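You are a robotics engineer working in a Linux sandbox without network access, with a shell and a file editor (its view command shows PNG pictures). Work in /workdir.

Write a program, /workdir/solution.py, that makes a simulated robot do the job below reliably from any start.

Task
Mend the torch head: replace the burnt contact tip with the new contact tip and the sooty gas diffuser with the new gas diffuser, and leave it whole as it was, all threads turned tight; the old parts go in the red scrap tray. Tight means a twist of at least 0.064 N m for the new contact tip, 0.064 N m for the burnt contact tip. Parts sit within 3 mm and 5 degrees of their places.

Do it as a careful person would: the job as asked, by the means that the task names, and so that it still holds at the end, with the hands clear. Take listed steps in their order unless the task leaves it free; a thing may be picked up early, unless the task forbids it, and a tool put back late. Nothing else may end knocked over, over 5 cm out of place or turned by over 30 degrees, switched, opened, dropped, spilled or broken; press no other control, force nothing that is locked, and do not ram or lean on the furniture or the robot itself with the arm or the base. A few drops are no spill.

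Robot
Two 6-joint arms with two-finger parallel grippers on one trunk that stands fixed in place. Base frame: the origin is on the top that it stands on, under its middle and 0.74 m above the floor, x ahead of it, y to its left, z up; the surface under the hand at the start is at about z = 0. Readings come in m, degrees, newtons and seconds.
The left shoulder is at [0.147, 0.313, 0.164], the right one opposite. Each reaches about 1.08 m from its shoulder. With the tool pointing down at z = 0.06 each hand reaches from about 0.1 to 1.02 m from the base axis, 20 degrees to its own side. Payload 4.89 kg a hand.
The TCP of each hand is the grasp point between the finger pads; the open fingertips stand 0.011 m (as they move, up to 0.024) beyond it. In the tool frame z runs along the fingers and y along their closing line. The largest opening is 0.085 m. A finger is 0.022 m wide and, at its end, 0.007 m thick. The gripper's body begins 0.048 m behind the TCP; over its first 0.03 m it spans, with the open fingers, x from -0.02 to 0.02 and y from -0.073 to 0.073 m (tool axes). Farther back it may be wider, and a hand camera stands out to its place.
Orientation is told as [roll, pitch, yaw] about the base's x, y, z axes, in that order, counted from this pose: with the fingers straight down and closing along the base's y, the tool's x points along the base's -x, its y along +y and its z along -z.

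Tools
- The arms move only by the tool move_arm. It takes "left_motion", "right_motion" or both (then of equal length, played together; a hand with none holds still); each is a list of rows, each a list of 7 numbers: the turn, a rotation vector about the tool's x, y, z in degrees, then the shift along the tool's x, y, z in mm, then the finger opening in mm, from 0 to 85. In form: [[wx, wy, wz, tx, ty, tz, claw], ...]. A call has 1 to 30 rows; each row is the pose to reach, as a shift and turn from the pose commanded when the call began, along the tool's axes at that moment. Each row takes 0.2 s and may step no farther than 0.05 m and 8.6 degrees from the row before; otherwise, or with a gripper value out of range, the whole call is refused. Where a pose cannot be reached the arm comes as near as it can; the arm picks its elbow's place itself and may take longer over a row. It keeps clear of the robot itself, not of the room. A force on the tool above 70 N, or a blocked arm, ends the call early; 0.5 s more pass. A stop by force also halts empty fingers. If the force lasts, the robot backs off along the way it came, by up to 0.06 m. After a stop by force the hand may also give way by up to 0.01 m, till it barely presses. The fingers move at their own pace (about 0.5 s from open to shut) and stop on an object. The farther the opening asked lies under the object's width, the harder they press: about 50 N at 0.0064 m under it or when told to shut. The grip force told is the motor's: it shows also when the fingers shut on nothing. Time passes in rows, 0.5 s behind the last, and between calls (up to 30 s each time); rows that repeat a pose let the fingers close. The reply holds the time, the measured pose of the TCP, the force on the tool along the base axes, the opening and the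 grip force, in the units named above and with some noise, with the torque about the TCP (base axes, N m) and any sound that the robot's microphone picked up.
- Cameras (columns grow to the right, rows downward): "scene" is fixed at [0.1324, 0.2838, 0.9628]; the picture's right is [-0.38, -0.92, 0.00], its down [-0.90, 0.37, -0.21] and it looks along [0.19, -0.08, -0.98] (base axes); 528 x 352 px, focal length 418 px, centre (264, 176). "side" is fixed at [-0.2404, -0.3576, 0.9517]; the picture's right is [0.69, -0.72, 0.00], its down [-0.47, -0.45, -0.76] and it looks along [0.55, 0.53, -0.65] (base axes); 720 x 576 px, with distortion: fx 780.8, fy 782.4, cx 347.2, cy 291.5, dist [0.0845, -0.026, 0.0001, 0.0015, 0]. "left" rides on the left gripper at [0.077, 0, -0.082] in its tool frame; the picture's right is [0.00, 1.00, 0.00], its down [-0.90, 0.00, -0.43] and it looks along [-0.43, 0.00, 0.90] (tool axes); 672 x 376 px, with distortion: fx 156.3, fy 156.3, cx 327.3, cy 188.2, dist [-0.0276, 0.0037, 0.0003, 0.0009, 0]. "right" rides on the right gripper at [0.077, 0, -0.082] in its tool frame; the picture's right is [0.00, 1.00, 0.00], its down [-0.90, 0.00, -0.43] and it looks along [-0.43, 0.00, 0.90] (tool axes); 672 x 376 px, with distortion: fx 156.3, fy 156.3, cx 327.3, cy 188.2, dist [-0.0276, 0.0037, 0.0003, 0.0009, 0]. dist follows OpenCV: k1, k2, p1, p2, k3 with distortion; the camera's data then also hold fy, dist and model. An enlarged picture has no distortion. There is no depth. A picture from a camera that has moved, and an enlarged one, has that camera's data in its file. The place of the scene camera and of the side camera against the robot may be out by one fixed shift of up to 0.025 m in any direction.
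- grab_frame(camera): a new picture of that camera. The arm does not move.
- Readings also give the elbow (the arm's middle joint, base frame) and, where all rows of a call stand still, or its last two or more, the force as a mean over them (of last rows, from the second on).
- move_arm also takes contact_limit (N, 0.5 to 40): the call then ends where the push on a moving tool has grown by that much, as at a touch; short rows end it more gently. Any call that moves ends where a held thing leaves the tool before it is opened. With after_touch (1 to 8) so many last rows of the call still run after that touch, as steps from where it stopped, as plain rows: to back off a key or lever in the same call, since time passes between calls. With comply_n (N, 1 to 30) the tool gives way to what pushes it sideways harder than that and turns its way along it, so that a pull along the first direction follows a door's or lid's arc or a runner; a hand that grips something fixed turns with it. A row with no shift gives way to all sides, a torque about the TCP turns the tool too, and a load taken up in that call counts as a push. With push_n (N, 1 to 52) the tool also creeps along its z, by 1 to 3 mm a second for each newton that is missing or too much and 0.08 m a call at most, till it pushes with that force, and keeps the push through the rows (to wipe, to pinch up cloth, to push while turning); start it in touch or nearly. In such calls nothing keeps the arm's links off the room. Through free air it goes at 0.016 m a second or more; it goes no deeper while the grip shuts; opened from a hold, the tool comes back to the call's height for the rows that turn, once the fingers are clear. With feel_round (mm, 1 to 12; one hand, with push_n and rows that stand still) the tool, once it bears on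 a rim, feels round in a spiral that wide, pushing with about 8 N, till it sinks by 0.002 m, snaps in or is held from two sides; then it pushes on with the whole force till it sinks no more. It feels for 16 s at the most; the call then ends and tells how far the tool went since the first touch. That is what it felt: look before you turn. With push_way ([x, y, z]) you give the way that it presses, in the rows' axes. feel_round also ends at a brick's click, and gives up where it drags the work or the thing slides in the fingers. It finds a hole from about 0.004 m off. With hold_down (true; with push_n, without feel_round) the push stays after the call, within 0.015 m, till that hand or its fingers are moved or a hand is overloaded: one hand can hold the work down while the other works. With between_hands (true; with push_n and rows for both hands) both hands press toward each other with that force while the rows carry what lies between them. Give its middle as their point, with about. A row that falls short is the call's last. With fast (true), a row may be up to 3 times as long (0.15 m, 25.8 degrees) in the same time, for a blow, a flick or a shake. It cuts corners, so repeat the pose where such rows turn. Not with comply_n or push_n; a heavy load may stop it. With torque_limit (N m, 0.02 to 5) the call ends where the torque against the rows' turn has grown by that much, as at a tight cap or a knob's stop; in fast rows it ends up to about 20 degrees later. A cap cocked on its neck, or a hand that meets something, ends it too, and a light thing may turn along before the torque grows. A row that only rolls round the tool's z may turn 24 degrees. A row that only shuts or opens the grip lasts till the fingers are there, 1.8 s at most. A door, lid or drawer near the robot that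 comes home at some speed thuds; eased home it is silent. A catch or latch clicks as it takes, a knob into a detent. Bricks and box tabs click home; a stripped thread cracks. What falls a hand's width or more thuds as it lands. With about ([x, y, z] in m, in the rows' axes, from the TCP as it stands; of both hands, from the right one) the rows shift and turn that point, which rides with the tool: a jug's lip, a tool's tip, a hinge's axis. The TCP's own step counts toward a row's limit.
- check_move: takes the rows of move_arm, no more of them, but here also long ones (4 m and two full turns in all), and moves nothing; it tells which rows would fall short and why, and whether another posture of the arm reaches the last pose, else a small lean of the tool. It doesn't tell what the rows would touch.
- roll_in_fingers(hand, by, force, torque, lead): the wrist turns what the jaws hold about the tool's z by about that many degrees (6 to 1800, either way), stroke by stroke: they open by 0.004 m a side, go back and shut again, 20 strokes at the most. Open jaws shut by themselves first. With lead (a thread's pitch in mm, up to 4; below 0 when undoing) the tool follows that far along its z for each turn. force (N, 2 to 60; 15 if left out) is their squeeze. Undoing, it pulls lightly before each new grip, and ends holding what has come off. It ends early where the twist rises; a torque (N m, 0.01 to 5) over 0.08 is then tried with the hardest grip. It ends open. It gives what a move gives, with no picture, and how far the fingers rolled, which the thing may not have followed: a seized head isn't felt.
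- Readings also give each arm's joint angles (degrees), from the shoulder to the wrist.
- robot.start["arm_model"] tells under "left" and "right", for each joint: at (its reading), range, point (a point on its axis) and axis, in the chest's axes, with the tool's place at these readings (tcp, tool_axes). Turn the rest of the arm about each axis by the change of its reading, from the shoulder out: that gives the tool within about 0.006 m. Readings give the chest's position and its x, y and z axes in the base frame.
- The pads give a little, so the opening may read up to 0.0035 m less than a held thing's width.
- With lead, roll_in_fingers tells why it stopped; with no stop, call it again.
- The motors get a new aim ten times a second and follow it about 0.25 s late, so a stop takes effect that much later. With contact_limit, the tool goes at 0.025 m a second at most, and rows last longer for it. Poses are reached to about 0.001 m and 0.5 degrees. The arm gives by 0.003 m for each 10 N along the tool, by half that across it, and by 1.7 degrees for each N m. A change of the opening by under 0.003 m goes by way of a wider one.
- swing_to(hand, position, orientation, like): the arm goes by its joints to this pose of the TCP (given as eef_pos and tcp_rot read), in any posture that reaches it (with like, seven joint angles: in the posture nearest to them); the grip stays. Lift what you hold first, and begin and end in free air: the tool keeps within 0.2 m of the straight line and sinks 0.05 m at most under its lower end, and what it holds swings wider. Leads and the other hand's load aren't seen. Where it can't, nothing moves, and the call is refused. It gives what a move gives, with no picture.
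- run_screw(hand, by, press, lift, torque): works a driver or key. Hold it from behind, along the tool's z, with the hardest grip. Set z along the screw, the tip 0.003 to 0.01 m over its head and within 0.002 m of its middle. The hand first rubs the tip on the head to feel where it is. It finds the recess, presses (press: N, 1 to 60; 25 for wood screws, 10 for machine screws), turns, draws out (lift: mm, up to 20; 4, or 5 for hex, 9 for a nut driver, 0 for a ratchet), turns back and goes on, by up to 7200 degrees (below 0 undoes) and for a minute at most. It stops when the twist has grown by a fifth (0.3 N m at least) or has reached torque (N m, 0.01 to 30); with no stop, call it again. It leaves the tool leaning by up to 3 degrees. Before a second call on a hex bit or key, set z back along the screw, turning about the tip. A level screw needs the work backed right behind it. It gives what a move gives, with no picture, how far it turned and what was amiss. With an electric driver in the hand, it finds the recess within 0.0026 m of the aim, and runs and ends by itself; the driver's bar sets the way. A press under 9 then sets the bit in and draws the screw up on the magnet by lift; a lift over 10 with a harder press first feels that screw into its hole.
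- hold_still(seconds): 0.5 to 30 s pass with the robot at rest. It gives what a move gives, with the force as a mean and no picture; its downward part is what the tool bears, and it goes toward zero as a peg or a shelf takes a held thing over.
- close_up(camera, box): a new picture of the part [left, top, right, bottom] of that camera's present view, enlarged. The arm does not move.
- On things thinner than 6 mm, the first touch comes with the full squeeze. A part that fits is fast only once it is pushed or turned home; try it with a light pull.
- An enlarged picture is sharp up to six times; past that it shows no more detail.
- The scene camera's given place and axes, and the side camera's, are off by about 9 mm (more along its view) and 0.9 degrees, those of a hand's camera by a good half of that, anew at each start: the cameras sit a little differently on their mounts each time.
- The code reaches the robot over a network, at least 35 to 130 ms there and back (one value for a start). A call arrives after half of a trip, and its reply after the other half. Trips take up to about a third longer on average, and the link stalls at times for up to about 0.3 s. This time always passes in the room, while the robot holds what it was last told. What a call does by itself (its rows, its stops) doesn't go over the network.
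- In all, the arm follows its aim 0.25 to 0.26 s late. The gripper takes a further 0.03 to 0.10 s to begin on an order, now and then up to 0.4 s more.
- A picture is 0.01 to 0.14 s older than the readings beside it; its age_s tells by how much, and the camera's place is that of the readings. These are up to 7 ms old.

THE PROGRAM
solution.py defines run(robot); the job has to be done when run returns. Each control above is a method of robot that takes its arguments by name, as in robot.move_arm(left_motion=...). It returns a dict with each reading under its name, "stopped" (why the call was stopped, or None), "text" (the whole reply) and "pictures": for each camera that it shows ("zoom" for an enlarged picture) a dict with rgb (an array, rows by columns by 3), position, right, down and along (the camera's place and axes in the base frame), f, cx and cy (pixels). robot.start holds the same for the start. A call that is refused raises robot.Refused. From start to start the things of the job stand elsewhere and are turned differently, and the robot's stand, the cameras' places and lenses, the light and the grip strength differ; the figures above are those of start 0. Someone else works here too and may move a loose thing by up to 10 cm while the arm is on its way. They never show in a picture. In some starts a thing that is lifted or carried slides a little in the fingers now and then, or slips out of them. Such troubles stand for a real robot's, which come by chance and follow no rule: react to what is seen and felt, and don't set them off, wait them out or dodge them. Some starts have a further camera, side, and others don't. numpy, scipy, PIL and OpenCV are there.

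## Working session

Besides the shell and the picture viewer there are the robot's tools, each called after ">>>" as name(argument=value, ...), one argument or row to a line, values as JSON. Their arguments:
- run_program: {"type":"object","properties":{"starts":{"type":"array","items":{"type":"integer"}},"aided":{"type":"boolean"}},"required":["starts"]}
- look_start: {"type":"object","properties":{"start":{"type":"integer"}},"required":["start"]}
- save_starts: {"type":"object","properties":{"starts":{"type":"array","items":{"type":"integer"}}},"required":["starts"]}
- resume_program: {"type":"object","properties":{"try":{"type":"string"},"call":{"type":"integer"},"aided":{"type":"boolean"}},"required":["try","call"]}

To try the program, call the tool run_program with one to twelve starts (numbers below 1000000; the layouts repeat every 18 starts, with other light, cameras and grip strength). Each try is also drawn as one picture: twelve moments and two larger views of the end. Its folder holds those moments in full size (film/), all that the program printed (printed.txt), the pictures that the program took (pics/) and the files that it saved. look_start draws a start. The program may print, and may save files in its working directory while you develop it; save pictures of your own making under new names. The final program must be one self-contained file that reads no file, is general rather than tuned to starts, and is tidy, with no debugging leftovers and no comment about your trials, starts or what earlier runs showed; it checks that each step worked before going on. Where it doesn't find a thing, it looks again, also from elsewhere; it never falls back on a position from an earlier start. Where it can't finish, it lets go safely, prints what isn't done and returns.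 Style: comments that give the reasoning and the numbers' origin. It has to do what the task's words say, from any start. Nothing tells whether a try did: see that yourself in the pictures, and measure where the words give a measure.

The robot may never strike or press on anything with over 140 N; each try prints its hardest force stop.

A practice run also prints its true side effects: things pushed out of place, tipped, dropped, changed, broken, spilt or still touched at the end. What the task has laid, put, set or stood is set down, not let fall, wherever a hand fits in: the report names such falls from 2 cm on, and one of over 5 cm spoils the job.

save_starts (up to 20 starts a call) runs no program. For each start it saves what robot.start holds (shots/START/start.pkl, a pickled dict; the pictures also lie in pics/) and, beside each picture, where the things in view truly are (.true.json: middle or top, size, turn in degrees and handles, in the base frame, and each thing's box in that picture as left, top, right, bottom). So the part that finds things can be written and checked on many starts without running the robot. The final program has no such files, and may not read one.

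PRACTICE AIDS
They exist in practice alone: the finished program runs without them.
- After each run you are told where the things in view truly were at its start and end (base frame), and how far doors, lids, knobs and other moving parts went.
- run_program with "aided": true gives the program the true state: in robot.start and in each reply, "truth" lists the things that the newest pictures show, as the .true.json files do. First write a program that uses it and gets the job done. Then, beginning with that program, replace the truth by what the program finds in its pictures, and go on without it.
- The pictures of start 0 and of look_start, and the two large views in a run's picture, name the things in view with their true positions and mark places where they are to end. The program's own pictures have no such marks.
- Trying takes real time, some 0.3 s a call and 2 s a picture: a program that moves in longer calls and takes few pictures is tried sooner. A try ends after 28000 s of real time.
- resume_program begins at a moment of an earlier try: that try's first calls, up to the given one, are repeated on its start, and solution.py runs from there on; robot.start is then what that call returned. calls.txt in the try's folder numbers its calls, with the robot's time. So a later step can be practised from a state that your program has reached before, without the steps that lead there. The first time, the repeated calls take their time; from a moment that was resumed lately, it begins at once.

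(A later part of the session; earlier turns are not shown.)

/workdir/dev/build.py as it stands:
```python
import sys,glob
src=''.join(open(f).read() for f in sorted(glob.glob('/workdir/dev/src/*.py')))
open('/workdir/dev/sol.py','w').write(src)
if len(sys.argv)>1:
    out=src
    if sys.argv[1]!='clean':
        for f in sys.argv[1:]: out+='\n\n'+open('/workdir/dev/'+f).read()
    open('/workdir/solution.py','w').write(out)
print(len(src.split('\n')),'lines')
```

```bash
cd /workdir; cat dev/src/c_bench.py dev/src/d_arm.py
```

```text
# ---------------------------------------------------------------- planning


def block_of_points(xs, ys, zs, spacing):
    return lattice(*(np.linspace(low, high, int((high - low) / spacing) + 2) for low, high in (xs, ys, zs)))


@lru_cache
def hand_model(opening):
    """The fingers and the rest of the hand as (points in the hand's frame, padding).
    The sizes are the robot's data, filled in from pictures of the hand."""
    inner, wide = opening / 2, (-PAD_HALF_WIDTH, PAD_HALF_WIDTH)
    finger = np.vstack([block_of_points(wide, (inner, inner + 8), (-FINGERTIP, -10), 5),
                        block_of_points(wide, (inner, inner + 20), (-9, 15), 8)])
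    links = np.vstack([block_of_points((-16, 16), (inner, inner + 37), (18, 48), 12),
                       block_of_points((-17, 17), (0, 70), (51, 78), 12)])
    palm = np.vstack([circle(38, z, 18)[0] for z in range(81, 170, 14)])
    camera = block_of_points((-97, -45), (-20, 20), (62, 102), 13)
    socket = block_of_points((35, 52), (-15, 15), (95, 160), 15)
    return [(np.vstack([finger, finger * [1, -1, 1]]), 0.0),
            (np.vstack([links, links * [1, -1, 1], palm, camera, socket]), 3.0)]


def transformed(pose, axes, shift):
    return Pose(axes @ pose.foot + shift, axes @ pose.axis)


def held_pose(part, tcp, axes):
    """The part's pose in the hand's frame once the fingers have shut on it there."""
    shape = part.shape
    pose = transformed(part.pose, axes.T, -axes.T @ tcp)
    axis = unit(pose.axis * ([0, 1, 0] if abs(pose.axis[1]) > 0.5 else [1, 0, 1]))
    if shape is DIFFUSER and axis[2] < 0:   # both its ends are alike
        axis = -axis
    return Pose(shape.centre(pose) * [1, 0, 1] - axis * shape.length / 2, axis)


def width_of(shape, held):
    return shape.length if abs(held.axis[1]) > 0.5 else 2 * shape.radius


def opening_for(shape, held):
    return min(width_of(shape, held) + PLAY, MAX_OPENING)


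def ways_to_rest(held):
    """The tilts of the hand at which the part can be put down, each with the quarter
    turns that it then still lacks to stand on its foot; the fewest first."""
    if abs(held.axis[1]) > 0.5:
        return [(0.0, 1)]
    upright = -np.degrees(np.arctan2(held.axis[0], held.axis[2]))
    ways = [(wrapped(upright - 90 * turns), abs(turns)) for turns in (0, 1, -1, 2)]
    return [way for way in ways if TILT_RANGE[0] <= way[0] <= TILT_RANGE[1]]


def is_straight(shape, held):
    """Whether the part can go on the torch as it is held. The tip is turned about
    the hand's axis, so it must lie on it; for the others the hand can make up."""
    aside, lean = (1.0, 2.0) if shape is TIP else (6.0, 5.0)
    return (held.axis[2] > np.cos(np.radians(lean)) and abs(held.foot[0]) < aside
            and -3 < -held.foot[2] - shape.grip < 9)


def pose_to_put(held, centre, shape, yaw, tilt):
    """The hand pose that brings the centre of the held part to that point."""
    return np.r_[centre - hand_axes(yaw, tilt) @ shape.centre(held), yaw, tilt]


class Bench:
    """What stands on the table, and which poses of the hand keep clear of it."""

    def __init__(self, start, parts):
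        self.parts = parts
        self.torch = self.tray = self.block = self.leaflet = self.plate = None
        self.mount, self.bright, self.bare = [], [], np.zeros((0, 3))
        self.arm_base, other_base = (1000 * np.array(start['arm_model'][side]['point'][0]) * [1, 1, 0]
                                     for side in ('right', 'left'))
        # The trunk's foot and pole, and the left arm up to its shoulder.
        self.robot = [level_box((0, 0, 20), (0, 0, 20), pad=62), level_box((0, 0, 500), (0, 0, 500), pad=40),
                      level_box(other_base + 80 * UP, (0, 0, 80), pad=85)]

    def set_torch(self, torch, yaw):
        """Lays out the torch's mount from its axis; x leads away from the label."""
        def box(centre, half, pad=0.0):
            return level_box(torch + turned(yaw) @ centre, half, yaw, pad)
        self.torch, self.plate = torch, box((19, 0, 4), (64, 60, 4))
        bolts = [box((x, y, 7), (0, 0, 0), 7) for x in (-34, 72) for y in (-49, 49)]
        clamp = box((47, 0, 29), (23, 23, 29))
        self.mount = [self.plate, clamp, *bolts,
                      box((82, 0, 31), (12, 11, 11)),       # the brass inlet
                      box((12, 0, 40), (6, 0, 12), 10),     # the bend of the neck
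                      box((0, 0, 80), (0, 0, 35), 13.5),    # the neck, its ring and the collar
                      box((0, 0, 130), (0, 0, 10), 6.5)]    # the tip holder
        self.bright = [clamp, *bolts, box((-LABEL_TO_AXIS, 0, PLATE_TOP), (*np.divide(LABEL_SIZE, 2), 0), 2)]

    def note(self, view):
        """Updates the tray, the block, the leaflet and the bare table from a wide view."""
        self.tray = find_flat(view, TRAY_RED, (90, 110, 22)) or self.tray
        self.block = find_flat(view, WOOD, (40, 40, 14)) or self.block
        front = find_leaflet(view)
        if front:
            # It is 300 mm tall and leans back by 27 degrees; 24 is on the safe side.
            axes = hand_axes(front[1], 24)
            self.leaflet = Box(front[0] + axes @ [40, 0, 150], axes, np.array([40, 215, 150]), 0.0)
        like, points = view.from_above(view.likeness(TABLE), 0, self.torch, (260, 340))
        bare = cv2.erode((cv2.medianBlur(like, 5) > 0.05).astype(np.uint8), np.ones((61, 61)), borderValue=0)
        self.bare = np.vstack([self.bare, points[::20, ::20][bare[::20, ::20] > 0]])
        self.bare = np.unique(self.bare, axis=0)

    def masks(self):
        """The known things that have colours like those of the parts."""
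        return self.bright + ([self.leaflet] if self.leaflet else [])

    def on_torch(self, part):
        return part.pose is not None and part.pose.foot[2] > NOZZLE.seat - 5

    def in_tray(self, part):
        return (part.pose is not None and self.tray is not None
                and covers(self.tray, part.shape.centre(part.pose), -5))

    def floor_under(self, points):
        floor = np.zeros(np.shape(points)[:-1])
        for box, top in ((self.plate, PLATE_TOP), (self.tray, 4.0), (self.block, 14.0)):
            if box is not None:
                floor = np.where(covers(box, points), top, floor)
        return floor

    def solids(self, without=None):
        """Everything but the table and one part, as boxes."""
        solids = self.robot + self.mount + [box for box in (self.block, self.leaflet) if box]
        if self.tray:   # its floor is 4 mm thick and its walls 5
            centre, axes, half, _ = self.tray
            solids.append(Box(centre * [1, 1, 0], axes, np.array([*half[:2], 4]), 0.0))
            for side in np.vstack([np.eye(3)[:2], -np.eye(3)[:2]]):
                solids.append(Box(centre + axes @ (side * (half - 2.5)), axes, np.where(side, 2.5, half), 0.0))
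        return solids + [part.shape.box(part.pose) for part in self.parts if part.pose and part is not without]

    def bearing(self, wrist):
        """The yaw of the right arm's plane, which passes 134 mm beside the wrist.
        The hand turns 175 degrees to either side of it."""
        out = (wrist - self.arm_base)[:2]
        return yaw_of(out) - np.degrees(np.arcsin(min(1.0, 134 / np.linalg.norm(out))))

    def yaws(self, point, first=0.0, step=15):
        """The yaws, in steps from the first, that the wrist allows over that point."""
        middle = self.bearing(point)
        yaws = middle + wrapped(first + np.arange(0, 360, step) - middle)
        return yaws[abs(yaws - middle) < 168]

    def gaps(self, pose, opening, load, solids):
        """How far the fingers, the hand, the wrist and the load (rows) stay from the
        solids (columns); a last column holds their heights over the table."""
        axes = hand_axes(*pose[3:])
        # By the arm's model the wrist's joints lie 242 mm behind the TCP, 100 mm
        # on from there and 127 mm to the side. A tilt can bring them low.
        wrist = pose[:3] + 242 * axes[:, 2]
        side = heading(self.bearing(wrist) - 90)
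        bend = wrist + 100 * unit(np.cross(side, axes[:, 2]))
        joints = np.array([wrist - 55 * axes[:, 2], wrist, (wrist + bend) / 2, bend,
                           bend + 64 * side, bend + 127 * side])
        groups = [(pose[:3] + points @ axes.T, pad) for points, pad in hand_model(round(opening)) + load]
        return np.array([[distance(box, points).min() - pad for box in solids] + [points[:, 2].min() - pad]
                         for points, pad in groups + [(joints, 62.0)]])

    def route(self, start, goal, opening, load):
        """The straight way from start to a pose over the goal, raised where it would
        come within 15 mm of something. It also passes over the height of the tallest
        loose part, since someone may have moved that."""
        def clear(pose):
            gaps = self.gaps(pose, opening, load, solids)
            return gaps[:, len(self.robot):].min() > 15 and gaps[:, -1].min() > NOZZLE.length + 8
        solids, change = self.solids(), goal - start
        count = int(max(np.linalg.norm(change[:3]) / 25, np.linalg.norm(change[3:]) / 7)) + 2
        poses = np.linspace(start, goal, count)
        for pose in poses:
            while not clear(pose):
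                pose[2] += 8
        heights = poses[:, 2]   # one hump, with no dips between two things
        poses[:, 2] = np.minimum(np.maximum.accumulate(heights), np.maximum.accumulate(heights[::-1])[::-1])
        return poses

    def ranked(self, options, solids):
        """Of options (cost, pose, opening, load), the poses that touch nothing, the best
        first. Nearness to each solid adds to the cost: 4 at 5 mm, 0.3 at 20 mm. That
        is dear to work out, so it is only done for those that may still come first."""
        queue = [(option[0], index, False) for index, option in enumerate(options)]
        heapq.heapify(queue)
        while queue:
            cost, index, rated = heapq.heappop(queue)
            if rated:
                yield options[index][1]
                continue
            gaps = self.gaps(*options[index][1:], solids)
            if gaps.min() > 0.5:
                nearness = np.exp(-gaps[:, :-1].min(0) / 6).sum() + np.exp(-gaps[1, -1] / 6)
                heapq.heappush(queue, (cost + 10 * nearness, index, True))

    def grips(self, part):
        """Poses in which to grip a loose part, the best first.

        A part that is to be mounted has to end up straight in the fingers. A lying
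        one is taken with the hand tilted one way and stood up with it tilted the
        other way; each such putting down and gripping anew costs 4.
        """
        shape, (foot, axis) = part.shape, part.pose
        centre, standing = shape.centre(part.pose), abs(axis[2]) > 0.5
        floor = centre[2] - shape.half_height(axis)
        options = []
        for yaw in self.yaws(centre) if standing else self.yaws(centre, yaw_of(axis), 90):
            endwise = abs(heading(yaw + 90) @ axis) > 0.5
            pinch = centre if endwise else foot + shape.waist * axis
            for tilt, aside in product((0, 15, -15, 32, -32, 55), (0, 6, -6)):
                # The fingertips' lower corner ends as low as in the straight grip, or
                # just clear of the floor if the part lies.
                low = floor + (shape.grip - FINGERTIP if standing else 1.5)
                tips = np.array([*pinch[:2], low + PAD_HALF_WIDTH * abs(np.sin(np.radians(tilt)))])
                axes = hand_axes(yaw, tilt)
                tcp = tips + aside * heading(yaw) + FINGERTIP * axes[:, 2]
                held = held_pose(part, tcp, axes)
                cost = abs(yaw) / 200 + abs(tilt) / 50 + abs(aside) / 8 + 2 * endwise
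                cost += 3 * sum(abs(yaw - old[0]) < 40 and abs(tilt - old[1]) < 10 for old in part.missed)
                if not part.scrap and not is_straight(shape, held):
                    cost += 4 * (1 + ways_to_rest(held)[0][1])
                options.append((cost, np.r_[tcp, yaw, tilt], opening_for(shape, held), []))
        return self.ranked(options, self.solids(without=part))

    def free_spots(self, near):
        """Bare spots with room round them for any later grip, each with a cost."""
        room = np.min([distance(box, self.bare + 20 * UP) for box in self.solids()], 0)
        costs = np.maximum(110 - room, 0) / 10 + np.linalg.norm((self.bare - near)[:, :2], axis=1) / 100
        return [(costs[k], self.bare[k]) for k in np.argsort(costs)[:25] if room[k] > 35]

    def tray_spots(self):
        spots = self.tray.centre + lattice(spread(12, 12), spread(24, 12)) @ self.tray.axes.T
        return [(0.0, spot * [1, 1, 0]) for spot in spots]

    def puts(self, part, held, spots):
        """Poses that hold the part 2 mm over one of the spots, the best first."""
        shape, options = part.shape, []
        load = [(shape.surface(held), 0.0)]
        for (cost, spot), (tilt, turns) in product(spots, ways_to_rest(held)):
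            for yaw in self.yaws(spot, step=30):
                axis = hand_axes(yaw, tilt) @ held.axis
                centre = spot + (self.floor_under(spot) + shape.half_height(axis) + 2) * UP
                total = cost + abs(yaw) / 200 + abs(tilt) / 50
                if not part.scrap:
                    # To stand a lying part up, the hand leans over its top: turn that away from the torch.
                    total += 4 * turns + 2 * (1 + axis @ unit(self.torch - spot))
                options.append((total, pose_to_put(held, centre, shape, yaw, tilt), opening_for(shape, held), load))
        return self.ranked(options, self.solids())


# ---------------------------------------------------------------- moving


class Arm:
    """One arm, moved by poses in the base frame."""

    def __init__(self, robot, side):
        self.robot, self.side = robot, side
        self.width = None   # that of the part in the fingers
        self.read(robot.start)
        self.claw = min(self.opening, MAX_OPENING)

    def read(self, reply):
        def reading(name):
            return np.array(reply[f'{self.side}_{name}'], float)
        roll, tilt, yaw = reading('tcp_rot')
        joints = reading('joint angles')
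        rough = joints[0] - joints[-1]  # the joints tell which turn of the wrist the yaw is on
        self.pose = np.r_[1000 * reading('eef_pos'), rough + wrapped(yaw - rough), tilt]
        self.tcp, self.axes = self.pose[:3], hand_axes(yaw, tilt, roll)
        self.opening, self.twist = 1000 * float(reading('opening')), reading('torque')[2]
        # A held part reads up to 3.5 mm under its width; empty fingers go 10 mm under it.
        if self.width and ('left the tool' in (reply['stopped'] or '') or self.opening < self.width - 4.5):
            self.width = None
            raise Setback('the part has slipped out of the fingers')

    def rows(self, poses):
        """The rows for these poses. The tool's x and z are the hand's, reversed."""
        rows, turn = [], np.zeros(3)
        for pose in poses:
            short = Rotation.from_matrix(self.axes.T @ hand_axes(*pose[3:])).as_rotvec(degrees=True)
            turn = min(short, short - 360 * unit(short), key=lambda way: np.linalg.norm(way - turn))
            row = np.r_[turn, self.axes.T @ (pose[:3] - self.tcp)] * [-1, 1, -1, -1, 1, -1]
            rows.append([*row.tolist(), self.claw])
        return rows

    def send(self, rows, **options):
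        """Plays the rows. Returns whether a limit among the options ended them."""
        try:
            reply = self.robot.move_arm(**{self.side + '_motion': rows}, **options)
        except self.robot.Refused as why:
            raise Setback(f'a move was refused: {why}')
        self.read(reply)
        if reply['stopped'] and not options:
            raise Setback(reply['stopped'])
        return bool(reply['stopped'])

    def rest(self, seconds=0.5):
        self.read(self.robot.hold_still(seconds=seconds))

    def can_follow(self, poses):
        some = [poses[k] for k in np.unique(np.linspace(0, len(poses) - 1, 12).astype(int))]
        return 'every row is in reach' in self.robot.check_move(**{self.side + '_motion': self.rows(some)})['text']

    def follow(self, waypoints, step=40.0, **options):
        """Goes through the waypoints, step mm and 7 degrees a row at the most."""
        poses = [self.pose]
        for goal in waypoints:
            change = goal - poses[-1]
            count = int(max(np.linalg.norm(change[:3]) / step, np.linalg.norm(change[3:]) / 7.01)) + 1
            poses.extend(np.linspace(poses[-1], goal, count + 1)[1:])
        for first in range(1, len(poses), 20):
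            piece = poses[first:first + 20]
            if self.send(self.rows(piece), **options):
                return True
            if np.linalg.norm(self.tcp - piece[-1][:3]) > 10:
                raise Setback('the arm fell short of its aim')
        return False

    def at_height(self, z):
        return np.r_[self.tcp[:2], z, self.pose[3:]]

    def settle(self, goal):
        """A long move ends a millimetre or two off; a few corrections leave a third of one."""
        for _ in range(6):
            off = goal - self.pose
            if np.hypot(*off[:2]) < 0.3 and abs(off[2]) < 0.7 and abs(off[3:]).max() < 0.6:
                break
            self.follow([self.pose + 0.8 * off])

    def lower(self, z, step, force=4.0):
        """Goes straight down to z. Returns whether it touched something first."""
        return self.follow([self.at_height(z)], step, contact_limit=force)

    def stay(self, count, **options):
        return self.send([[0, 0, 0, 0, 0, 0, self.claw]] * count, **options)

    def feel_round(self):
        """Bears lightly on a rim and feels round for the hole."""
        self.stay(3, push_n=6, feel_round=2)

    def roll(self, degrees, rate, lead=0.0, **options):
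        """Turns the hand about its own axis, clockwise from above, rate degrees a row,
        and goes down by lead mm a turn."""
        turns = np.linspace(0, degrees, int(np.ceil(abs(degrees) / rate)) + 1)[1:].tolist()
        return self.send([[0, 0, turn, 0, 0, lead * turn / 360, self.claw] for turn in turns], **options)

    def comes_up(self, pull):
        """Aims that many mm higher, which pulls with 3 N for each, and tells whether
        the part came along. If it held, the pull is taken off again."""
        before = self.tcp[2]
        self.send([[0, 0, 0, 0, 0, -min(k, pull), self.claw] for k in range(1, pull + 3)])
        if self.tcp[2] - before > pull / 2:
            return True
        self.send([[0, 0, 0, 0, 0, pull, self.claw]])
        return False

    def open(self, opening):
        self.width, self.claw = None, float(opening)
        self.stay(2)

    def grip(self, width):
        self.claw = float(max(width - SQUEEZE, 0))
        self.stay(4)
        if not width - 3.5 < self.opening < width + 2:
            raise Setback(f'the fingers shut to {self.opening:.1f} mm on a part of {width:.0f} mm')
        self.width = width


def park(arm, base):
    """Swings the left arm round its base to behind it: its shoulder and hand would
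    stand in the right hand's way over the tray. 420 mm high it clears all on the table."""
    out = arm.tcp - base
    first, radius = yaw_of(out), np.hypot(*out[:2])
    poses = []
    for share in np.linspace(0, 1, 21)[1:]:
        turn = share * (142 - first)
        place = base + np.interp(share, (0, 0.33, 0.75, 1), (radius, 400, 400, 500)) * heading(first + turn)
        poses.append(np.array([*place[:2], arm.tcp[2] + share * (420 - arm.tcp[2]), arm.pose[3] + turn, 0]))
    arm.follow(poses, 45)


class Camera:
    """The hand camera of an arm."""

    def __init__(self, arm):
        picture = arm.robot.start['pictures'][arm.side]
        self.arm, self.white = arm, None
        self.size = np.array(picture['rgb'].shape[1::-1])
        self.focal, self.middle = picture['f'], np.array([picture['cx'], picture['cy']])
        self.mount = (arm.axes.T @ (1000 * np.array(picture['position']) - arm.tcp),
                      np.array([picture[axis] for axis in ('right', 'down', 'along')]) @ arm.axes)

    def look(self, point, zoom, own_frame=False):
        """An enlarged view round a point of the base frame or of the hand's own."""
        arm = self.arm
        arm.rest()
        tcp, axes = (np.zeros(3), np.eye(3)) if own_frame else (arm.tcp, arm.axes)
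        seen = self.mount[1] @ (axes.T @ (point - tcp) - self.mount[0])
        half = self.size / (2 * zoom)
        middle = np.clip(self.middle + self.focal * seen[:2] / max(seen[2], 1), half, self.size - half)
        box = np.round(np.r_[middle - half, middle + half]).astype(int).tolist()
        picture = arm.robot.close_up(camera=arm.side, box=box)['pictures']['zoom']
        return View(picture, tcp, axes, self.mount, self.white)

    def look_ahead(self):
        """The widest view without the fingers in it: its middle lies straight under the camera."""
        return self.look(self.arm.tcp + self.arm.axes @ (self.mount[0] - 400 * UP), 2)
```

```bash
cd /workdir; cat dev/src/e_job.py
```

```text
# ---------------------------------------------------------------- the job

# Hand poses from which to look over the table. The first shows all that the arm
# works on; the others look behind the torch and further out.
LOOKOUTS = [(330, 120, 380, 0, 0), (440, -40, 340, 0, 0), (440, 290, 340, 0, 0),
            (300, 100, 380, 180, 0), (330, -60, 380, 90, 0), (330, 260, 380, -90, 0)]
STROKE = 240.0  # one turn of the wrist: 30 rows of 8 degrees, well inside its 350
TRIES = 8


def is_seen(match):
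    return match.met > 0.5 and match.likeness > 0.15


class Job:
    def __init__(self, robot):
        self.robot = robot
        self.arm = Arm(robot, 'right')
        self.camera = Camera(self.arm)
        self.nozzle = Part('nozzle', NOZZLE, STEEL)
        self.old_diffuser = Part('sooty diffuser', DIFFUSER, SOOT, scrap=True)
        self.old_tip = Part('burnt tip', TIP, BURNT, scrap=True)
        self.new_diffuser = Part('new diffuser', DIFFUSER, CERAMIC)
        self.new_tip = Part('new tip', TIP, COPPER)
        self.bench = Bench(robot.start, [self.nozzle, self.old_diffuser, self.old_tip,
                                         self.new_diffuser, self.new_tip])
        self.part = self.held = None    # what is in the fingers, and its pose in the hand's frame

    # -- getting about

    def route(self, goal):
        load = [(self.part.shape.surface(self.held), 0.0)] if self.part else []
        return self.bench.route(self.arm.pose, np.array(goal, float), self.arm.opening, load)

    def travel(self, goal):
        """Goes to the goal, or as far down towards it as is clear of everything."""
        self.arm.follow(self.route(goal), 26 if self.part else 45)

    def first_in_reach(self, poses):
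        for pose in islice(poses, 40):
            if self.arm.can_follow([*self.route(pose), pose]):
                return pose
        raise Setback('the hand finds no room there')

    def come_down(self, goal):
        """From over the goal to the goal, gently, lining up on the last 25 mm."""
        for z, step in ((goal[2] + 25, 5), (goal[2], 2.5)):
            self.arm.settle(np.r_[goal[:2], self.arm.tcp[2], goal[3:]])
            if z < self.arm.tcp[2] and self.arm.lower(z, step) and self.arm.tcp[2] > z + 1.5:
                raise Setback('the hand met something on its way down')

    def rise(self):
        """Straight up until all is clear; slowly at first, while still close to things."""
        top = self.route(self.arm.pose)[0]
        self.arm.follow([self.arm.at_height(min(self.arm.tcp[2] + 10, top[2]))], 2.5)
        self.arm.follow([top], 6)

    def look_over(self, point, yaw, ahead=0.0):
        """Brings the camera over a point, from the side nearest that yaw on which
        nothing stands in the line of sight. ahead shifts the hand out of the picture."""
        def poses():
            for turn in sorted(self.bench.yaws(point, yaw, 45), key=lambda other: abs(other - yaw)):
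                pose = self.route(np.r_[point + ahead * heading(turn) + 70 * UP, turn, 0])[-1]
                sight = np.linspace(point, pose[:3] + turned(turn) @ self.camera.mount[0], 30)[4:]
                if min(distance(box, sight).min() for box in self.bench.mount) > 8:
                    yield pose
        self.travel(self.first_in_reach(poses()))

    # -- finding things

    def clear_the_way(self):
        park(Arm(self.robot, 'left'), self.bench.robot[-1].centre * [1, 1, 0])

    def measure_torch(self):
        """Finds the torch by its label, then measures it and the camera's mount."""
        for lookout in LOOKOUTS:
            self.travel(lookout)
            view = self.camera.look_ahead()
            labels = find_labels(view, view.aim(), (260, 400))
            if labels:
                break
        else:
            raise Setback('the torch is not in view')
        label = labels[0]
        self.set_torch(np.r_[label[:2], 0] + LABEL_TO_AXIS * heading(label[2]), label[2])
        views = []
        for shift, yaw in (((0, -70, 290), 0), ((0, 0, 232), 80), ((0, 0, 232), -80), ((0, 0, 232), 0)):
            self.travel(np.r_[self.bench.torch + turned(label[2]) @ shift, label[2] + yaw, 0])
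            views.append(self.camera.look(self.bench.torch + 120 * UP, 3))
        self.camera.mount, label, top = calibrate(views, self.camera.mount, label)
        self.camera.white = np.max([white_of(view, label) for view in views], 0)
        self.set_torch(top * [1, 1, 0], label[2])

    def set_torch(self, torch, yaw):
        self.bench.set_torch(torch, yaw)
        for part in (self.nozzle, self.old_diffuser, self.old_tip):
            part.pose = Pose(torch + part.shape.seat * UP, UP)

    def survey(self, parts):
        """Looks over the table, from one place after another, until the tray and these
        parts are found. What looks like a part from afar is enlarged to make sure."""
        for lookout in LOOKOUTS:
            self.travel(lookout)
            view = self.camera.look_ahead()
            self.bench.note(view)
            for part in parts:
                for place in likely_places(view, part, self.bench.masks())[:4]:
                    if part.pose is None:
                        self.look_for(part, place, 6)
            if self.bench.tray and all(part.pose for part in parts):
                return
        lost = [part.name for part in parts if part.pose is None] or ['tray']
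        raise Setback('not found: ' + ', '.join(lost))

    def take_stock(self):
        self.survey([self.new_tip, self.new_diffuser])

    def look_for(self, part, place, zoom):
        match = match_resting(self.camera.look(place, zoom), part, place, self.bench.floor_under)
        part.pose = match.pose if is_seen(match) else None

    def look_on_torch(self, part):
        torch = self.bench.torch
        self.travel(np.r_[torch + 225 * UP, 0, 0])
        match = match_on_torch(self.camera.look(torch + 152 * UP, 4), part, torch)
        part.pose = Pose(torch + match.pose.foot[2] * UP, UP) if is_seen(match) else None

    def find(self, part):
        """Makes sure of the part's place with a close look; searches if it is not there."""
        over_torch = np.hypot(*(self.arm.tcp - self.bench.torch)[:2]) < 25
        if self.bench.on_torch(part) or (part.pose is None and over_torch):
            self.look_on_torch(part)
            if part.pose:
                return
        for yaw in (0, 90, -90):
            if part.pose is None:
                self.survey([part])
            centre = part.shape.centre(part.pose)
            self.look_over(centre, yaw)
            self.look_for(part, centre, 4)
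            if part.pose:
                return
        raise Setback(f'the {part.name} does not show from close by')

    def find_tray(self):
        """A new look at the tray, which someone may have moved."""
        last = self.bench.tray
        if last:
            self.look_over(last.centre + 100 * UP, 0, ahead=55)
            self.bench.tray = None
            self.bench.note(self.camera.look_ahead())
        if self.bench.tray is None:
            self.survey([])

    def check_grip(self):
        """Sees where the part is in the fingers by now: it may have slid."""
        if abs(self.held.axis[1]) < 0.5:
            shape = self.part.shape
            view = self.camera.look(shape.centre(self.held), 3 if shape is NOZZLE else 5, own_frame=True)
            match = match_in_hand(view, self.part, self.held)
            if match.met > 0.45:
                self.held = match.pose

    # -- taking and leaving things

    def grip(self, part):
        held = held_pose(part, self.arm.tcp, self.arm.axes)
        self.arm.grip(width_of(part.shape, held))
        self.part, self.held, part.pose = part, held, None

    def release(self):
        part, arm = self.part, self.arm
        part.pose = transformed(self.held, arm.axes, arm.tcp)
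        opening, self.part, self.held = opening_for(part.shape, self.held), None, None
        arm.open(opening)

    def pick_up(self, part):
        """Ends with the part in the fingers and lifted clear, wherever it was."""
        if self.part is part:
            return
        self.find(part)
        if self.bench.on_torch(part):
            self.take_from_torch(part)
            return
        goal = self.first_in_reach(self.bench.grips(part))
        part.missed.append(goal[3:])
        self.arm.open(opening_for(part.shape, held_pose(part, goal[:3], hand_axes(*goal[3:]))))
        self.travel(goal)
        self.come_down(goal)
        self.arm.settle(goal)
        self.grip(part)
        self.rise()
        part.missed.clear()

    def put_down(self, spots):
        """Lowers the part on one of the spots until it touches, and only then lets go."""
        part = self.part
        goal = self.first_in_reach(self.bench.puts(part, self.held, spots))
        centre = transformed(Pose(part.shape.centre(self.held), UP), hand_axes(*goal[3:]), goal[:3]).foot
        self.travel(goal)
        self.check_grip()
        tilt = min((way[0] for way in ways_to_rest(self.held)), key=lambda way: abs(way - goal[4]))
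        if abs(tilt - goal[4]) > 8:
            raise Setback(f'the {part.name} has pivoted in the fingers')
        goal = pose_to_put(self.held, centre, part.shape, goal[3], tilt)
        self.come_down(goal + [0, 0, 4, 0, 0])
        if not self.arm.lower(goal[2] - 6, 1, force=3):
            raise Setback(f'there is no floor under the {part.name}')
        self.release()
        self.rise()

    def set_aside(self, part):
        self.pick_up(part)
        self.put_down(self.bench.free_spots(self.arm.tcp))

    def scrap(self, part):
        """Ends once the part is seen inside the tray."""
        if self.part is None:
            self.find_tray()
            self.find(part)
            if self.bench.in_tray(part):
                return
        self.pick_up(part)
        self.find_tray()
        self.put_down(self.bench.tray_spots())
        self.find_tray()
        self.find(part)
        if not self.bench.in_tray(part):
            raise Setback(f'the {part.name} is not in the tray')

    # -- at the torch

    def take_off(self, part):
        if self.part is not part:
            self.find(part)
            if self.bench.on_torch(part):
                self.take_from_torch(part)

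    def take_from_torch(self, part):
        shape, arm = part.shape, self.arm
        arm.open(2 * shape.radius + PLAY)
        if shape is TIP:
            self.unscrew(part)
        else:
            goal = np.r_[part.pose.foot + shape.grip * UP, 0, 0]
            self.travel(goal)
            self.come_down(goal)
            arm.settle(goal)
            self.grip(part)
        self.draw_off()

    def draw_off(self):
        """Lifts the held part along the torch's axis until its foot is over the tip's
        point. Short steps keep it in line; the nozzle lets go at about 12 N."""
        arm = self.arm
        arm.follow([arm.at_height(arm.tcp[2] + 10)], 2)
        arm.follow([arm.at_height(max(TIP.seat + TIP.length + 6 - self.held.foot[2], arm.tcp[2]))], 4)

    def stroke_start(self, way):
        """The pose in which to grip a tip on its thread for a stroke clockwise (1) or back (-1).
        The thread takes it through 6 mm, so one height serves for all strokes."""
        torch = self.bench.torch
        height = (TIP.seat + THREAD_START) / 2 + TIP.grip
        return np.r_[torch + height * UP, self.bench.bearing(torch) + way * STROKE / 2, 0]

    def regrip(self, tip, way):
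        """Lets go of a tip on its thread, turns the wrist back and grips it again."""
        start = self.stroke_start(way)
        self.release()
        self.arm.roll(self.arm.pose[3] - start[3], 24)
        self.arm.settle(start)
        self.grip(tip)

    def unscrew(self, tip):
        """Stroke by stroke, with a light pull before each new grip: once the tip is
        off its thread it would fall over if it were let go."""
        arm, start = self.arm, self.stroke_start(-1)
        self.travel(start)
        self.come_down(start)
        arm.settle(start)
        self.grip(tip)
        for _ in range(10):     # the thread has four turns, or six strokes
            arm.roll(-STROKE, 16, PITCH)
            if arm.comes_up(3):
                return
            self.regrip(tip, -1)
        self.release()
        raise Setback(f'the {tip.name} does not come off its thread')

    def bring_to_torch(self, part, yaw):
        """Ends with the part straight in the fingers and in line over the torch. Returns
        a function that gives the hand pose for any height of the part's foot."""
        shape, torch = part.shape, self.bench.torch

        def pose_for(height):
            tilt = 0.0 if shape is TIP else ways_to_rest(self.held)[0][0]
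            return np.r_[torch + height * UP - hand_axes(yaw, tilt) @ self.held.foot, yaw, tilt]

        for _ in range(5):
            self.pick_up(part)
            if is_straight(shape, self.held):
                self.travel(pose_for(HOLDER_TOP))
                self.check_grip()
            if is_straight(shape, self.held):
                return pose_for
            self.set_aside(part)
        raise Setback(f'the {part.name} does not sit straight in the fingers')

    def foot_height(self):
        return transformed(self.held, self.arm.axes, self.arm.tcp).foot[2]

    def slide_down(self, height, slack):
        """Lowers the held part until its foot is within slack of that height. Where it
        catches on a rim on the way, the hand feels round for the fit."""
        for _ in range(5):
            self.arm.lower(self.arm.tcp[2] - self.foot_height() + height - 2, 1.5)
            if self.foot_height() < height + slack:
                return
            self.arm.feel_round()
        self.draw_off()
        raise Setback(f'the {self.part.name} does not go on')

    def let_go_and_check(self, part):
        """Leaves the part on the torch and sees that it sits at its proper height."""
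        self.release()
        self.rise()
        self.look_on_torch(part)
        if part.pose is None or abs(part.pose.foot[2] - part.shape.seat) > 2:
            raise Setback(f'the {part.name} is not home')

    def screw_in(self, tip):
        arm = self.arm
        pose_for = self.bring_to_torch(tip, self.stroke_start(1)[3])
        self.come_down(pose_for(HOLDER_TOP + 3))
        arm.settle(pose_for(HOLDER_TOP + 3))
        self.slide_down(THREAD_START, 1.2)
        arm.send([[0, 0, 0, 0, 0, 1.5, arm.claw]])     # about 4 N, for the thread to bite
        arm.roll(STROKE, 8, PITCH, torque_limit=0.1)
        if arm.comes_up(3):
            self.draw_off()
            raise Setback('the thread has not caught')
        for _ in range(10):
            self.regrip(tip, 1)
            if self.tighten():
                self.let_go_and_check(tip)
                return
        self.release()
        raise Setback(f'the {tip.name} does not come tight')

    def tighten(self):
        """One stroke; tells whether the tip is tight. The twist grows by 0.006 N m a degree,
        so the stroke stops at its first rise, and steps of 4 degrees do the rest, with
        the twist measured at rest after each."""
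        arm = self.arm
        end = arm.pose[3] - STROKE
        while arm.pose[3] > end + 4 and arm.roll(min(arm.pose[3] - end, STROKE), 8, PITCH, torque_limit=0.06):
            for _ in range(10):
                arm.roll(4, 2)
                twists = []
                for _ in range(3):
                    arm.rest()
                    twists.append(arm.twist)
                if np.mean(twists) >= TIGHT:
                    print(f'the new tip is tight at {np.mean(twists):.2f} N m')
                    return True
        return False

    def put_over_tip(self, part):
        """Slides the diffuser or the nozzle down the torch to its seat."""
        pose_for = self.bring_to_torch(part, 0.0)
        over = pose_for(TIP.seat + TIP.length + 3)
        self.come_down(over)
        self.arm.settle(over)
        if part.shape is NOZZLE:
            self.slide_down(NOZZLE.seat, 6)
            self.click_home()
        else:
            self.slide_down(part.shape.seat, 1.5)
        self.let_go_and_check(part)

    def click_home(self):
        """The nozzle clicks on at up to 10 N and holds 12 N: a pull of half that tests it."""
        for force in (14, 20, 26):
            self.arm.lower(self.arm.tcp[2] - self.foot_height() + NOZZLE.seat - force / 2.5, 1, force)
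            if self.foot_height() < NOZZLE.seat + 1.5 and not self.arm.comes_up(2):
                return
        self.draw_off()
        raise Setback('the nozzle does not click on')

    # -- the whole

    def recover(self):
        """After a setback: gets the hand clear, with the part if it still holds it."""
        if self.arm.width is None:
            self.part = self.held = None
            self.arm.open(max(self.arm.claw, min(self.arm.opening + PLAY, MAX_OPENING)))
        self.rise()

    def attempt(self, name, action, *parts):
        """Does a step, again after each setback. Tells whether it worked."""
        for count in range(TRIES):
            try:
                if count:
                    self.recover()
                action(*parts)
                return True
            except Setback as why:
                print(f'{name}: {why}')
        return False

    def free_the_hand(self):
        if self.part:
            self.attempt('put the part down', lambda: self.part and self.set_aside(self.part))


def run(robot):
    job = Job(robot)
    scrapping = [('put the sooty diffuser in the tray', job.scrap, job.old_diffuser),
                 ('put the burnt tip in the tray', job.scrap, job.old_tip)]
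    steps = [('move the left arm aside', job.clear_the_way),
             ('find the torch', job.measure_torch),
             ('find the new parts and the tray', job.take_stock),
             ('pull the nozzle off', job.take_off, job.nozzle),
             ('set the nozzle aside', job.set_aside, job.nozzle),
             ('take the sooty diffuser off', job.take_off, job.old_diffuser),
             scrapping[0],
             ('unscrew the burnt tip', job.take_off, job.old_tip),
             scrapping[1],
             ('screw the new tip in', job.screw_in, job.new_tip),
             ('put the new diffuser on', job.put_over_tip, job.new_diffuser),
             ('click the nozzle on', job.put_over_tip, job.nozzle)]
    undone = []
    for index, step in enumerate(steps):
        if not job.attempt(*step):
            job.free_the_hand()
            if step not in scrapping:   # the torch can be mended even with an old part astray
                undone = steps[index:]
                break
    # The tray may have been moved since: the old parts count only if they are in it now.
    for step in scrapping:
        if step not in undone and not job.attempt(*step):
            job.free_the_hand()
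            undone.append(step)
    job.attempt('move the hand clear', lambda: (job.recover(), job.travel(LOOKOUTS[0])))
    for step in undone:
        print('not done:', step[0])
    if not undone:
        print('done: the torch head is mended and the old parts are in the tray')
```

```bash
cd /workdir; cat dev/off.py; cat /tmp/o6.py; cat dev/data.py; ls runs; ls dev
```

```text
import pickle,time,sys
from sol import *
from data import load,sheet
np.set_printoptions(precision=2,suppress=True,linewidth=170)
FLIP=np.diag([-1.,1,-1])
RUNS=['012_start%d'%k for k in (0,1,2,5,7,10,13,16)]+['014_start%d'%k for k in (2,3,5)]
def parts():
    return {'shroud nozzle':Part('nozzle',NOZZLE,STEEL),'sooty gas diffuser':Part('sd',DIFFUSER,SOOT,True),'burnt contact tip':Part('bt',TIP,BURNT,True),'new gas diffuser':Part('nd',DIFFUSER,CERAMIC),'new contact tip':Part('nt',TIP,COPPER)}
def tr(s,name):
    for t in s['truth'] or []:
        if t['name']==name and 'centre' in t: return t
def mk(s,mount,white=None,own=False):
    return View(s['pic'],np.zeros(3) if own else 1000*s['p'],np.eye(3) if own else s['R']@FLIP,mount,white)
def setup(run):
    S=load(run); s=[x for x in S if x['tag']=='survey2'][0]; H=s['R']@FLIP; pic=s['pic']
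    mount=(H.T@(1000*pic['position']-1000*s['p']),np.array([pic[a] for a in ('right','down','along')])@H)
    v=mk(s,mount); labels=find_labels(v,v.aim(),(260,400))
    views=[mk(x,mount) for x in S if x['tag']=='cal']
    m,label,top=calibrate(views,mount,labels[0])
    whites=[white_of(x,label) for x in views]
    start=pickle.load(open('/workdir/shots/0/start.pkl','rb'))
    b=Bench(start,[]); b.set_torch(top*[1,1,0],label[2])
    return S,m,np.max(whites,0),b,dict(n=len(labels),label=label,top=top,whites=np.array(whites),w0=white_of(mk(s,m),label),dm=m[0]-mount[0])
def draw(v,part,pose,txt='',sc=3):
    P,T=part.shape.outline(pose,v.eye); P=pose.foot+P@frame_along(pose.axis).T
    uv=v.project(P); c=uv.mean(0); h=int(max(np.ptp(uv,axis=0))/2+15); sc=300/(2*h)
    M=np.array([[sc,0,-(c[0]-h)*sc],[0,sc,-(c[1]-h)*sc]],float)
    im=np.clip(cv2.warpAffine(v.rgb,M,(300,300),flags=cv2.INTER_CUBIC)*1.35,0,255).astype(np.uint8)
    for p in uv@M[:,:2].T+M[:,2]: cv2.circle(im,(int(p[0]*16),int(p[1]*16)),12,(0,255,0),-1,cv2.LINE_AA,4)
    cv2.putText(im,txt,(2,12),0,0.42,(255,255,0),1)
    return im

CAL=pickle.load(open('/workdir/dev/cal.pkl','rb'))
def quick(run):
    m,white,torch,yaw=CAL[run]; b=Bench(pickle.load(open('/workdir/shots/0/start.pkl','rb')),[]); b.set_torch(torch,yaw)
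    return load(run),m,white,b
import sys; sys.path.insert(0,'/workdir/dev')
from off import *
ims=[]; P=parts()
for run in sys.argv[1:]:
    S,m,white,b=quick(run); b.note(mk([x for x in S if x['tag']=='survey2'][0],m,white)); seen=set()
    for i,s in enumerate(S):
        kind,_,nm=s['tag'].partition(' ')
        if kind not in ('far','near','lie') or nm not in P: continue
        T=tr(s,nm)
        if T is None: print(run,s['tag'],'no truth'); continue
        c=1000*np.array(T['centre'])
        if c[2]>100: continue
        if kind=='near' and (nm in seen): continue
        if kind=='near': seen.add(nm)
        v=mk(s,m,white); t=time.time(); M=match_resting(v,P[nm],c+[4,-5,0],b.floor_under)
        e=P[nm].shape.centre(M.pose)-c
        print(run,i,s['tag'],f'{time.time()-t:.1f}s met {M.met:.2f} col {M.likeness:.2f}',e,'axis',M.pose.axis,'tilt',T['tilt'], '<<<<' if np.linalg.norm(e)>2 or not is_seen(M) else '')
        ims.append(draw(v,P[nm],M.pose,f'{run[9:]} {i} {M.met:.2f} {M.likeness:.2f}'))
sheet(ims,9,215)
import pickle,cv2,numpy as np
def load(run):
    S=pickle.load(open(f'/workdir/runs/{run}/shots.pkl','rb'))
    for s in S: s['pic']['rgb']=cv2.imdecode(s['pic']['rgb'],-1)
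    return S
def sheet(ims,cols,w,out='/tmp/v/a.png'):
    ims=[cv2.resize(np.ascontiguousarray(i[:,:,::-1]),(w,int(w*i.shape[0]/i.shape[1])),interpolation=cv2.INTER_AREA) for i in ims]
    H=max(i.shape[0] for i in ims); ims=[np.vstack([i,np.zeros((H-i.shape[0],w,3),np.uint8)]) for i in ims]
    while len(ims)%cols: ims.append(np.zeros_like(ims[0]))
    cv2.imwrite(out,np.vstack([np.hstack(ims[i:i+cols]) for i in range(0,len(ims),cols)]))
002_start0
003_start0
004_start0
005_start0
006_start0
007_start0
008_start0
009_start0
009_start1
010_start0
011_start0
012_start0
012_start1
012_start10
012_start13
012_start16
012_start2
012_start5
012_start7
013_start2
013_start3
013_start4
013_start5
014_start2
014_start3
014_start5
base.py
base2.py
base3.py
build.py
cal.pkl
data.py
e1.py
e10.py
e11.py
e2.py
e3.py
e4.py
e5.py
e6.py
e7.py
e8.py
e9.py
off.py
sol.py
src
v0.py
v1.py
v2.py
```

View /workdir/start0/pics/000_side.png

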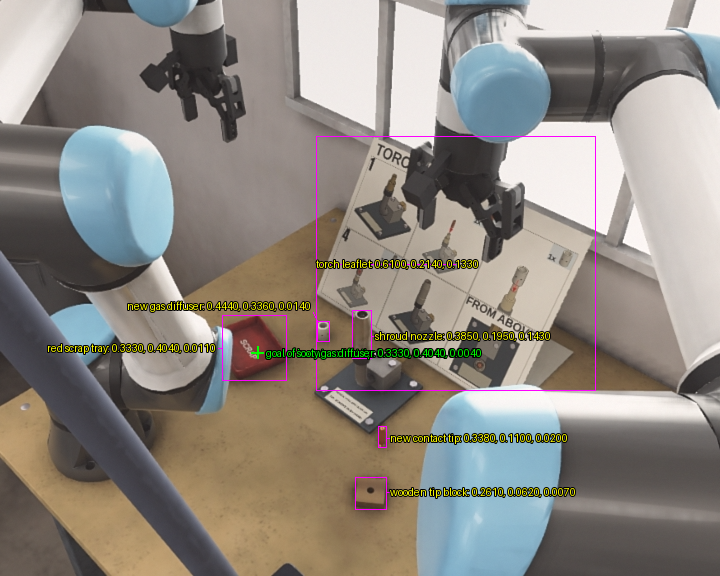

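```bash
cd /workdir; python3 dev/build.py; rm -f /tmp/v/a.png; time python3 /tmp/o6.py 014_start2 014_start3 014_start5 2>&1 | tail -70
```

```text
1444 lines
014_start2 7 far shroud nozzle 1.4s met 0.40 col 0.72 [-0.71 -0.5  -0.48] axis [-0.92 -0.38  0.01] tilt 90 <<<<
014_start2 8 lie shroud nozzle 1.3s met 0.60 col 0.60 [ 0.04 -0.3  -0.68] axis [ 0.88  0.47 -0.  ] tilt 90 
014_start2 9 lie shroud nozzle 1.4s met 0.21 col 0.71 [-2.4  -0.85 -0.57] axis [-0.94 -0.34  0.  ] tilt 90 <<<<
014_start2 12 far sooty gas diffuser 1.0s met 0.67 col 0.80 [0.42 0.69 0.04] axis [-0.  0. -1.] tilt 0 
014_start2 13 lie sooty gas diffuser 1.0s met 0.86 col 0.78 [-0.29 -0.19  0.13] axis [-0.  0.  1.] tilt 0 
014_start2 14 lie sooty gas diffuser 1.0s met 0.81 col 0.81 [-0.11 -0.33  0.14] axis [0. 0. 1.] tilt 0 
014_start2 17 far burnt contact tip 2.5s met 0.68 col 0.75 [-0.47 -0.33 -0.03] axis [0.59 0.81 0.  ] tilt 90 
014_start2 18 lie burnt contact tip 2.4s met 0.54 col 0.82 [-0.21 -0.11 -0.1 ] axis [ 0.6  0.8 -0. ] tilt 90 
014_start2 19 lie burnt contact tip 2.2s met 0.60 col 0.83 [-0.34 -0.19 -0.08] axis [ 0.59  0.8  -0.  ] tilt 90 
014_start2 22 near new contact tip 2.2s met 0.71 col 0.79 [-0.35 -0.33 -0.16] axis [-0.01  0.    1.  ] tilt 0 
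014_start2 25 far new contact tip 2.5s met 0.60 col 0.69 [ 0.48  0.25 -0.02] axis [-0.85 -0.52  0.  ] tilt 90 
014_start2 26 lie new contact tip 2.5s met 0.69 col 0.65 [ 0.13  0.49 -0.05] axis [-0.85 -0.52  0.  ] tilt 90 
014_start2 27 lie new contact tip 2.5s met 0.66 col 0.68 [ 0.42  0.33 -0.07] axis [-0.85 -0.53  0.  ] tilt 90 
014_start2 28 near new gas diffuser 1.0s met 0.96 col 0.91 [-0.47  0.47  0.22] axis [ 0. -0. -1.] tilt 0 
014_start2 30 far new gas diffuser 1.0s met 0.92 col 0.81 [0.64 0.23 0.04] axis [-0. -0. -1.] tilt 180 
014_start2 31 lie new gas diffuser 1.1s met 0.96 col 0.83 [-0.16  0.2   0.14] axis [-0.  0.  1.] tilt 180 
014_start2 32 lie new gas diffuser 1.0s met 0.93 col 0.81 [0.05 0.11 0.17] axis [ 0. -0.  1.] tilt 180 
014_start3 7 far shroud nozzle 1.6s met 0.33 col 0.91 [ 2.49 -3.51 -0.49] axis [ 0.76  0.65 -0.  ] tilt 90 <<<<
014_start3 8 lie shroud nozzle 1.1s met 0.54 col 0.69 [ 0.34 -0.29 -0.42] axis [0.78 0.62 0.  ] tilt 90 
014_start3 9 lie shroud nozzle 1.2s met 0.73 col 0.76 [ 0.02 -0.24 -0.3 ] axis [0.79 0.61 0.  ] tilt 90 
014_start3 12 far sooty gas diffuser 0.8s met 0.80 col 0.76 [-0.45  0.28  0.07] axis [-0.86 -0.51 -0.  ] tilt 90 
014_start3 13 lie sooty gas diffuser 0.8s met 0.83 col 0.77 [-0.25  0.16  0.3 ] axis [-0.86 -0.51  0.  ] tilt 90 
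014_start3 14 lie sooty gas diffuser 0.9s met 0.76 col 0.76 [-0.55  0.15  0.23] axis [-0.86 -0.52  0.  ] tilt 90 
014_start3 22 near new contact tip 2.5s met 0.79 col 0.85 [-0.2  -0.6  -0.04] axis [-0.  0.  1.] tilt 0 
014_start3 25 far new contact tip 2.5s met 0.76 col 0.61 [-0.28  0.3  -0.03] axis [-0.99 -0.14  0.  ] tilt 90 
014_start3 26 lie new contact tip 2.0s met 0.85 col 0.68 [-0.01 -0.14  0.1 ] axis [-0.99 -0.15 -0.  ] tilt 90 
014_start3 27 lie new contact tip 2.2s met 0.82 col 0.66 [ 0.01 -0.17  0.05] axis [-0.99 -0.15  0.  ] tilt 90 
014_start3 28 near new gas diffuser 1.0s met 0.98 col 0.91 [-0.39  0.36  0.53] axis [-0. -0. -1.] tilt 0 
014_start3 30 far new gas diffuser 1.0s met 0.98 col 0.78 [-0.06  0.11  0.07] axis [0. 0. 1.] tilt 0 
014_start3 31 lie new gas diffuser 1.0s met 0.95 col 0.84 [-0.15 -0.01  0.32] axis [-0.  0.  1.] tilt 0 
014_start3 32 lie new gas diffuser 1.0s met 0.96 col 0.83 [-0.48 -0.01  0.36] axis [0. 0. 1.] tilt 0 
014_start5 7 far shroud nozzle 1.5s met 0.62 col 0.84 [-1.45  0.61 -0.51] axis [ 0.88  0.48 -0.  ] tilt 90 
014_start5 8 lie shroud nozzle 1.5s met 0.39 col 0.68 [ 0.2   0.33 -0.42] axis [-0.88 -0.48 -0.  ] tilt 90 <<<<
014_start5 9 lie shroud nozzle 1.5s met 0.60 col 0.74 [-0.09  0.16 -0.53] axis [0.87 0.49 0.  ] tilt 90 
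014_start5 far sooty gas diffuser no truth
014_start5 lie sooty gas diffuser no truth
014_start5 lie sooty gas diffuser no truth
014_start5 17 far burnt contact tip 2.6s met 0.73 col 0.83 [-0.88 -0.65 -0.03] axis [ 0.07 -1.   -0.  ] tilt 90 
014_start5 18 lie burnt contact tip 2.6s met 0.70 col 0.65 [-0.16 -0.46 -0.17] axis [ 0.07 -1.   -0.  ] tilt 90 
014_start5 19 lie burnt contact tip 2.1s met 0.63 col 0.67 [-0.08 -0.32 -0.05] axis [ 0.07 -1.    0.  ] tilt 90 
014_start5 22 near new contact tip 2.6s met 0.71 col 0.55 [-0.35  0.18 -0.1 ] axis [-0.  0.  1.] tilt 0 
014_start5 25 far new contact tip 2.7s met 0.73 col 0.67 [-0.01  1.38 -0.01] axis [ 0.87  0.5  -0.  ] tilt 90 
014_start5 26 lie new contact tip 2.2s met 0.69 col 0.62 [-0.31  0.48 -0.  ] axis [ 0.87  0.5  -0.  ] tilt 90 
014_start5 27 lie new contact tip 2.5s met 0.71 col 0.61 [-0.11  0.4  -0.  ] axis [ 0.87  0.5  -0.  ] tilt 90 
014_start5 28 near new gas diffuser 1.0s met 0.95 col 0.88 [-0.34 -0.1   0.31] axis [0. 0. 1.] tilt 0 
014_start5 30 far new gas diffuser 1.0s met 0.90 col 0.88 [-0.86 -0.31  0.05] axis [0. 0. 1.] tilt 0 
014_start5 31 lie new gas diffuser 1.0s met 0.98 col 0.75 [-0.59 -0.12  0.17] axis [ 0. -0.  1.] tilt 0 
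014_start5 32 lie new gas diffuser 1.0s met 0.91 col 0.89 [-0.29 -0.41  0.2 ] axis [ 0. -0.  1.] tilt 0 
real	1m18.657s
user	1m20.027s
sys	0m1.636s
```

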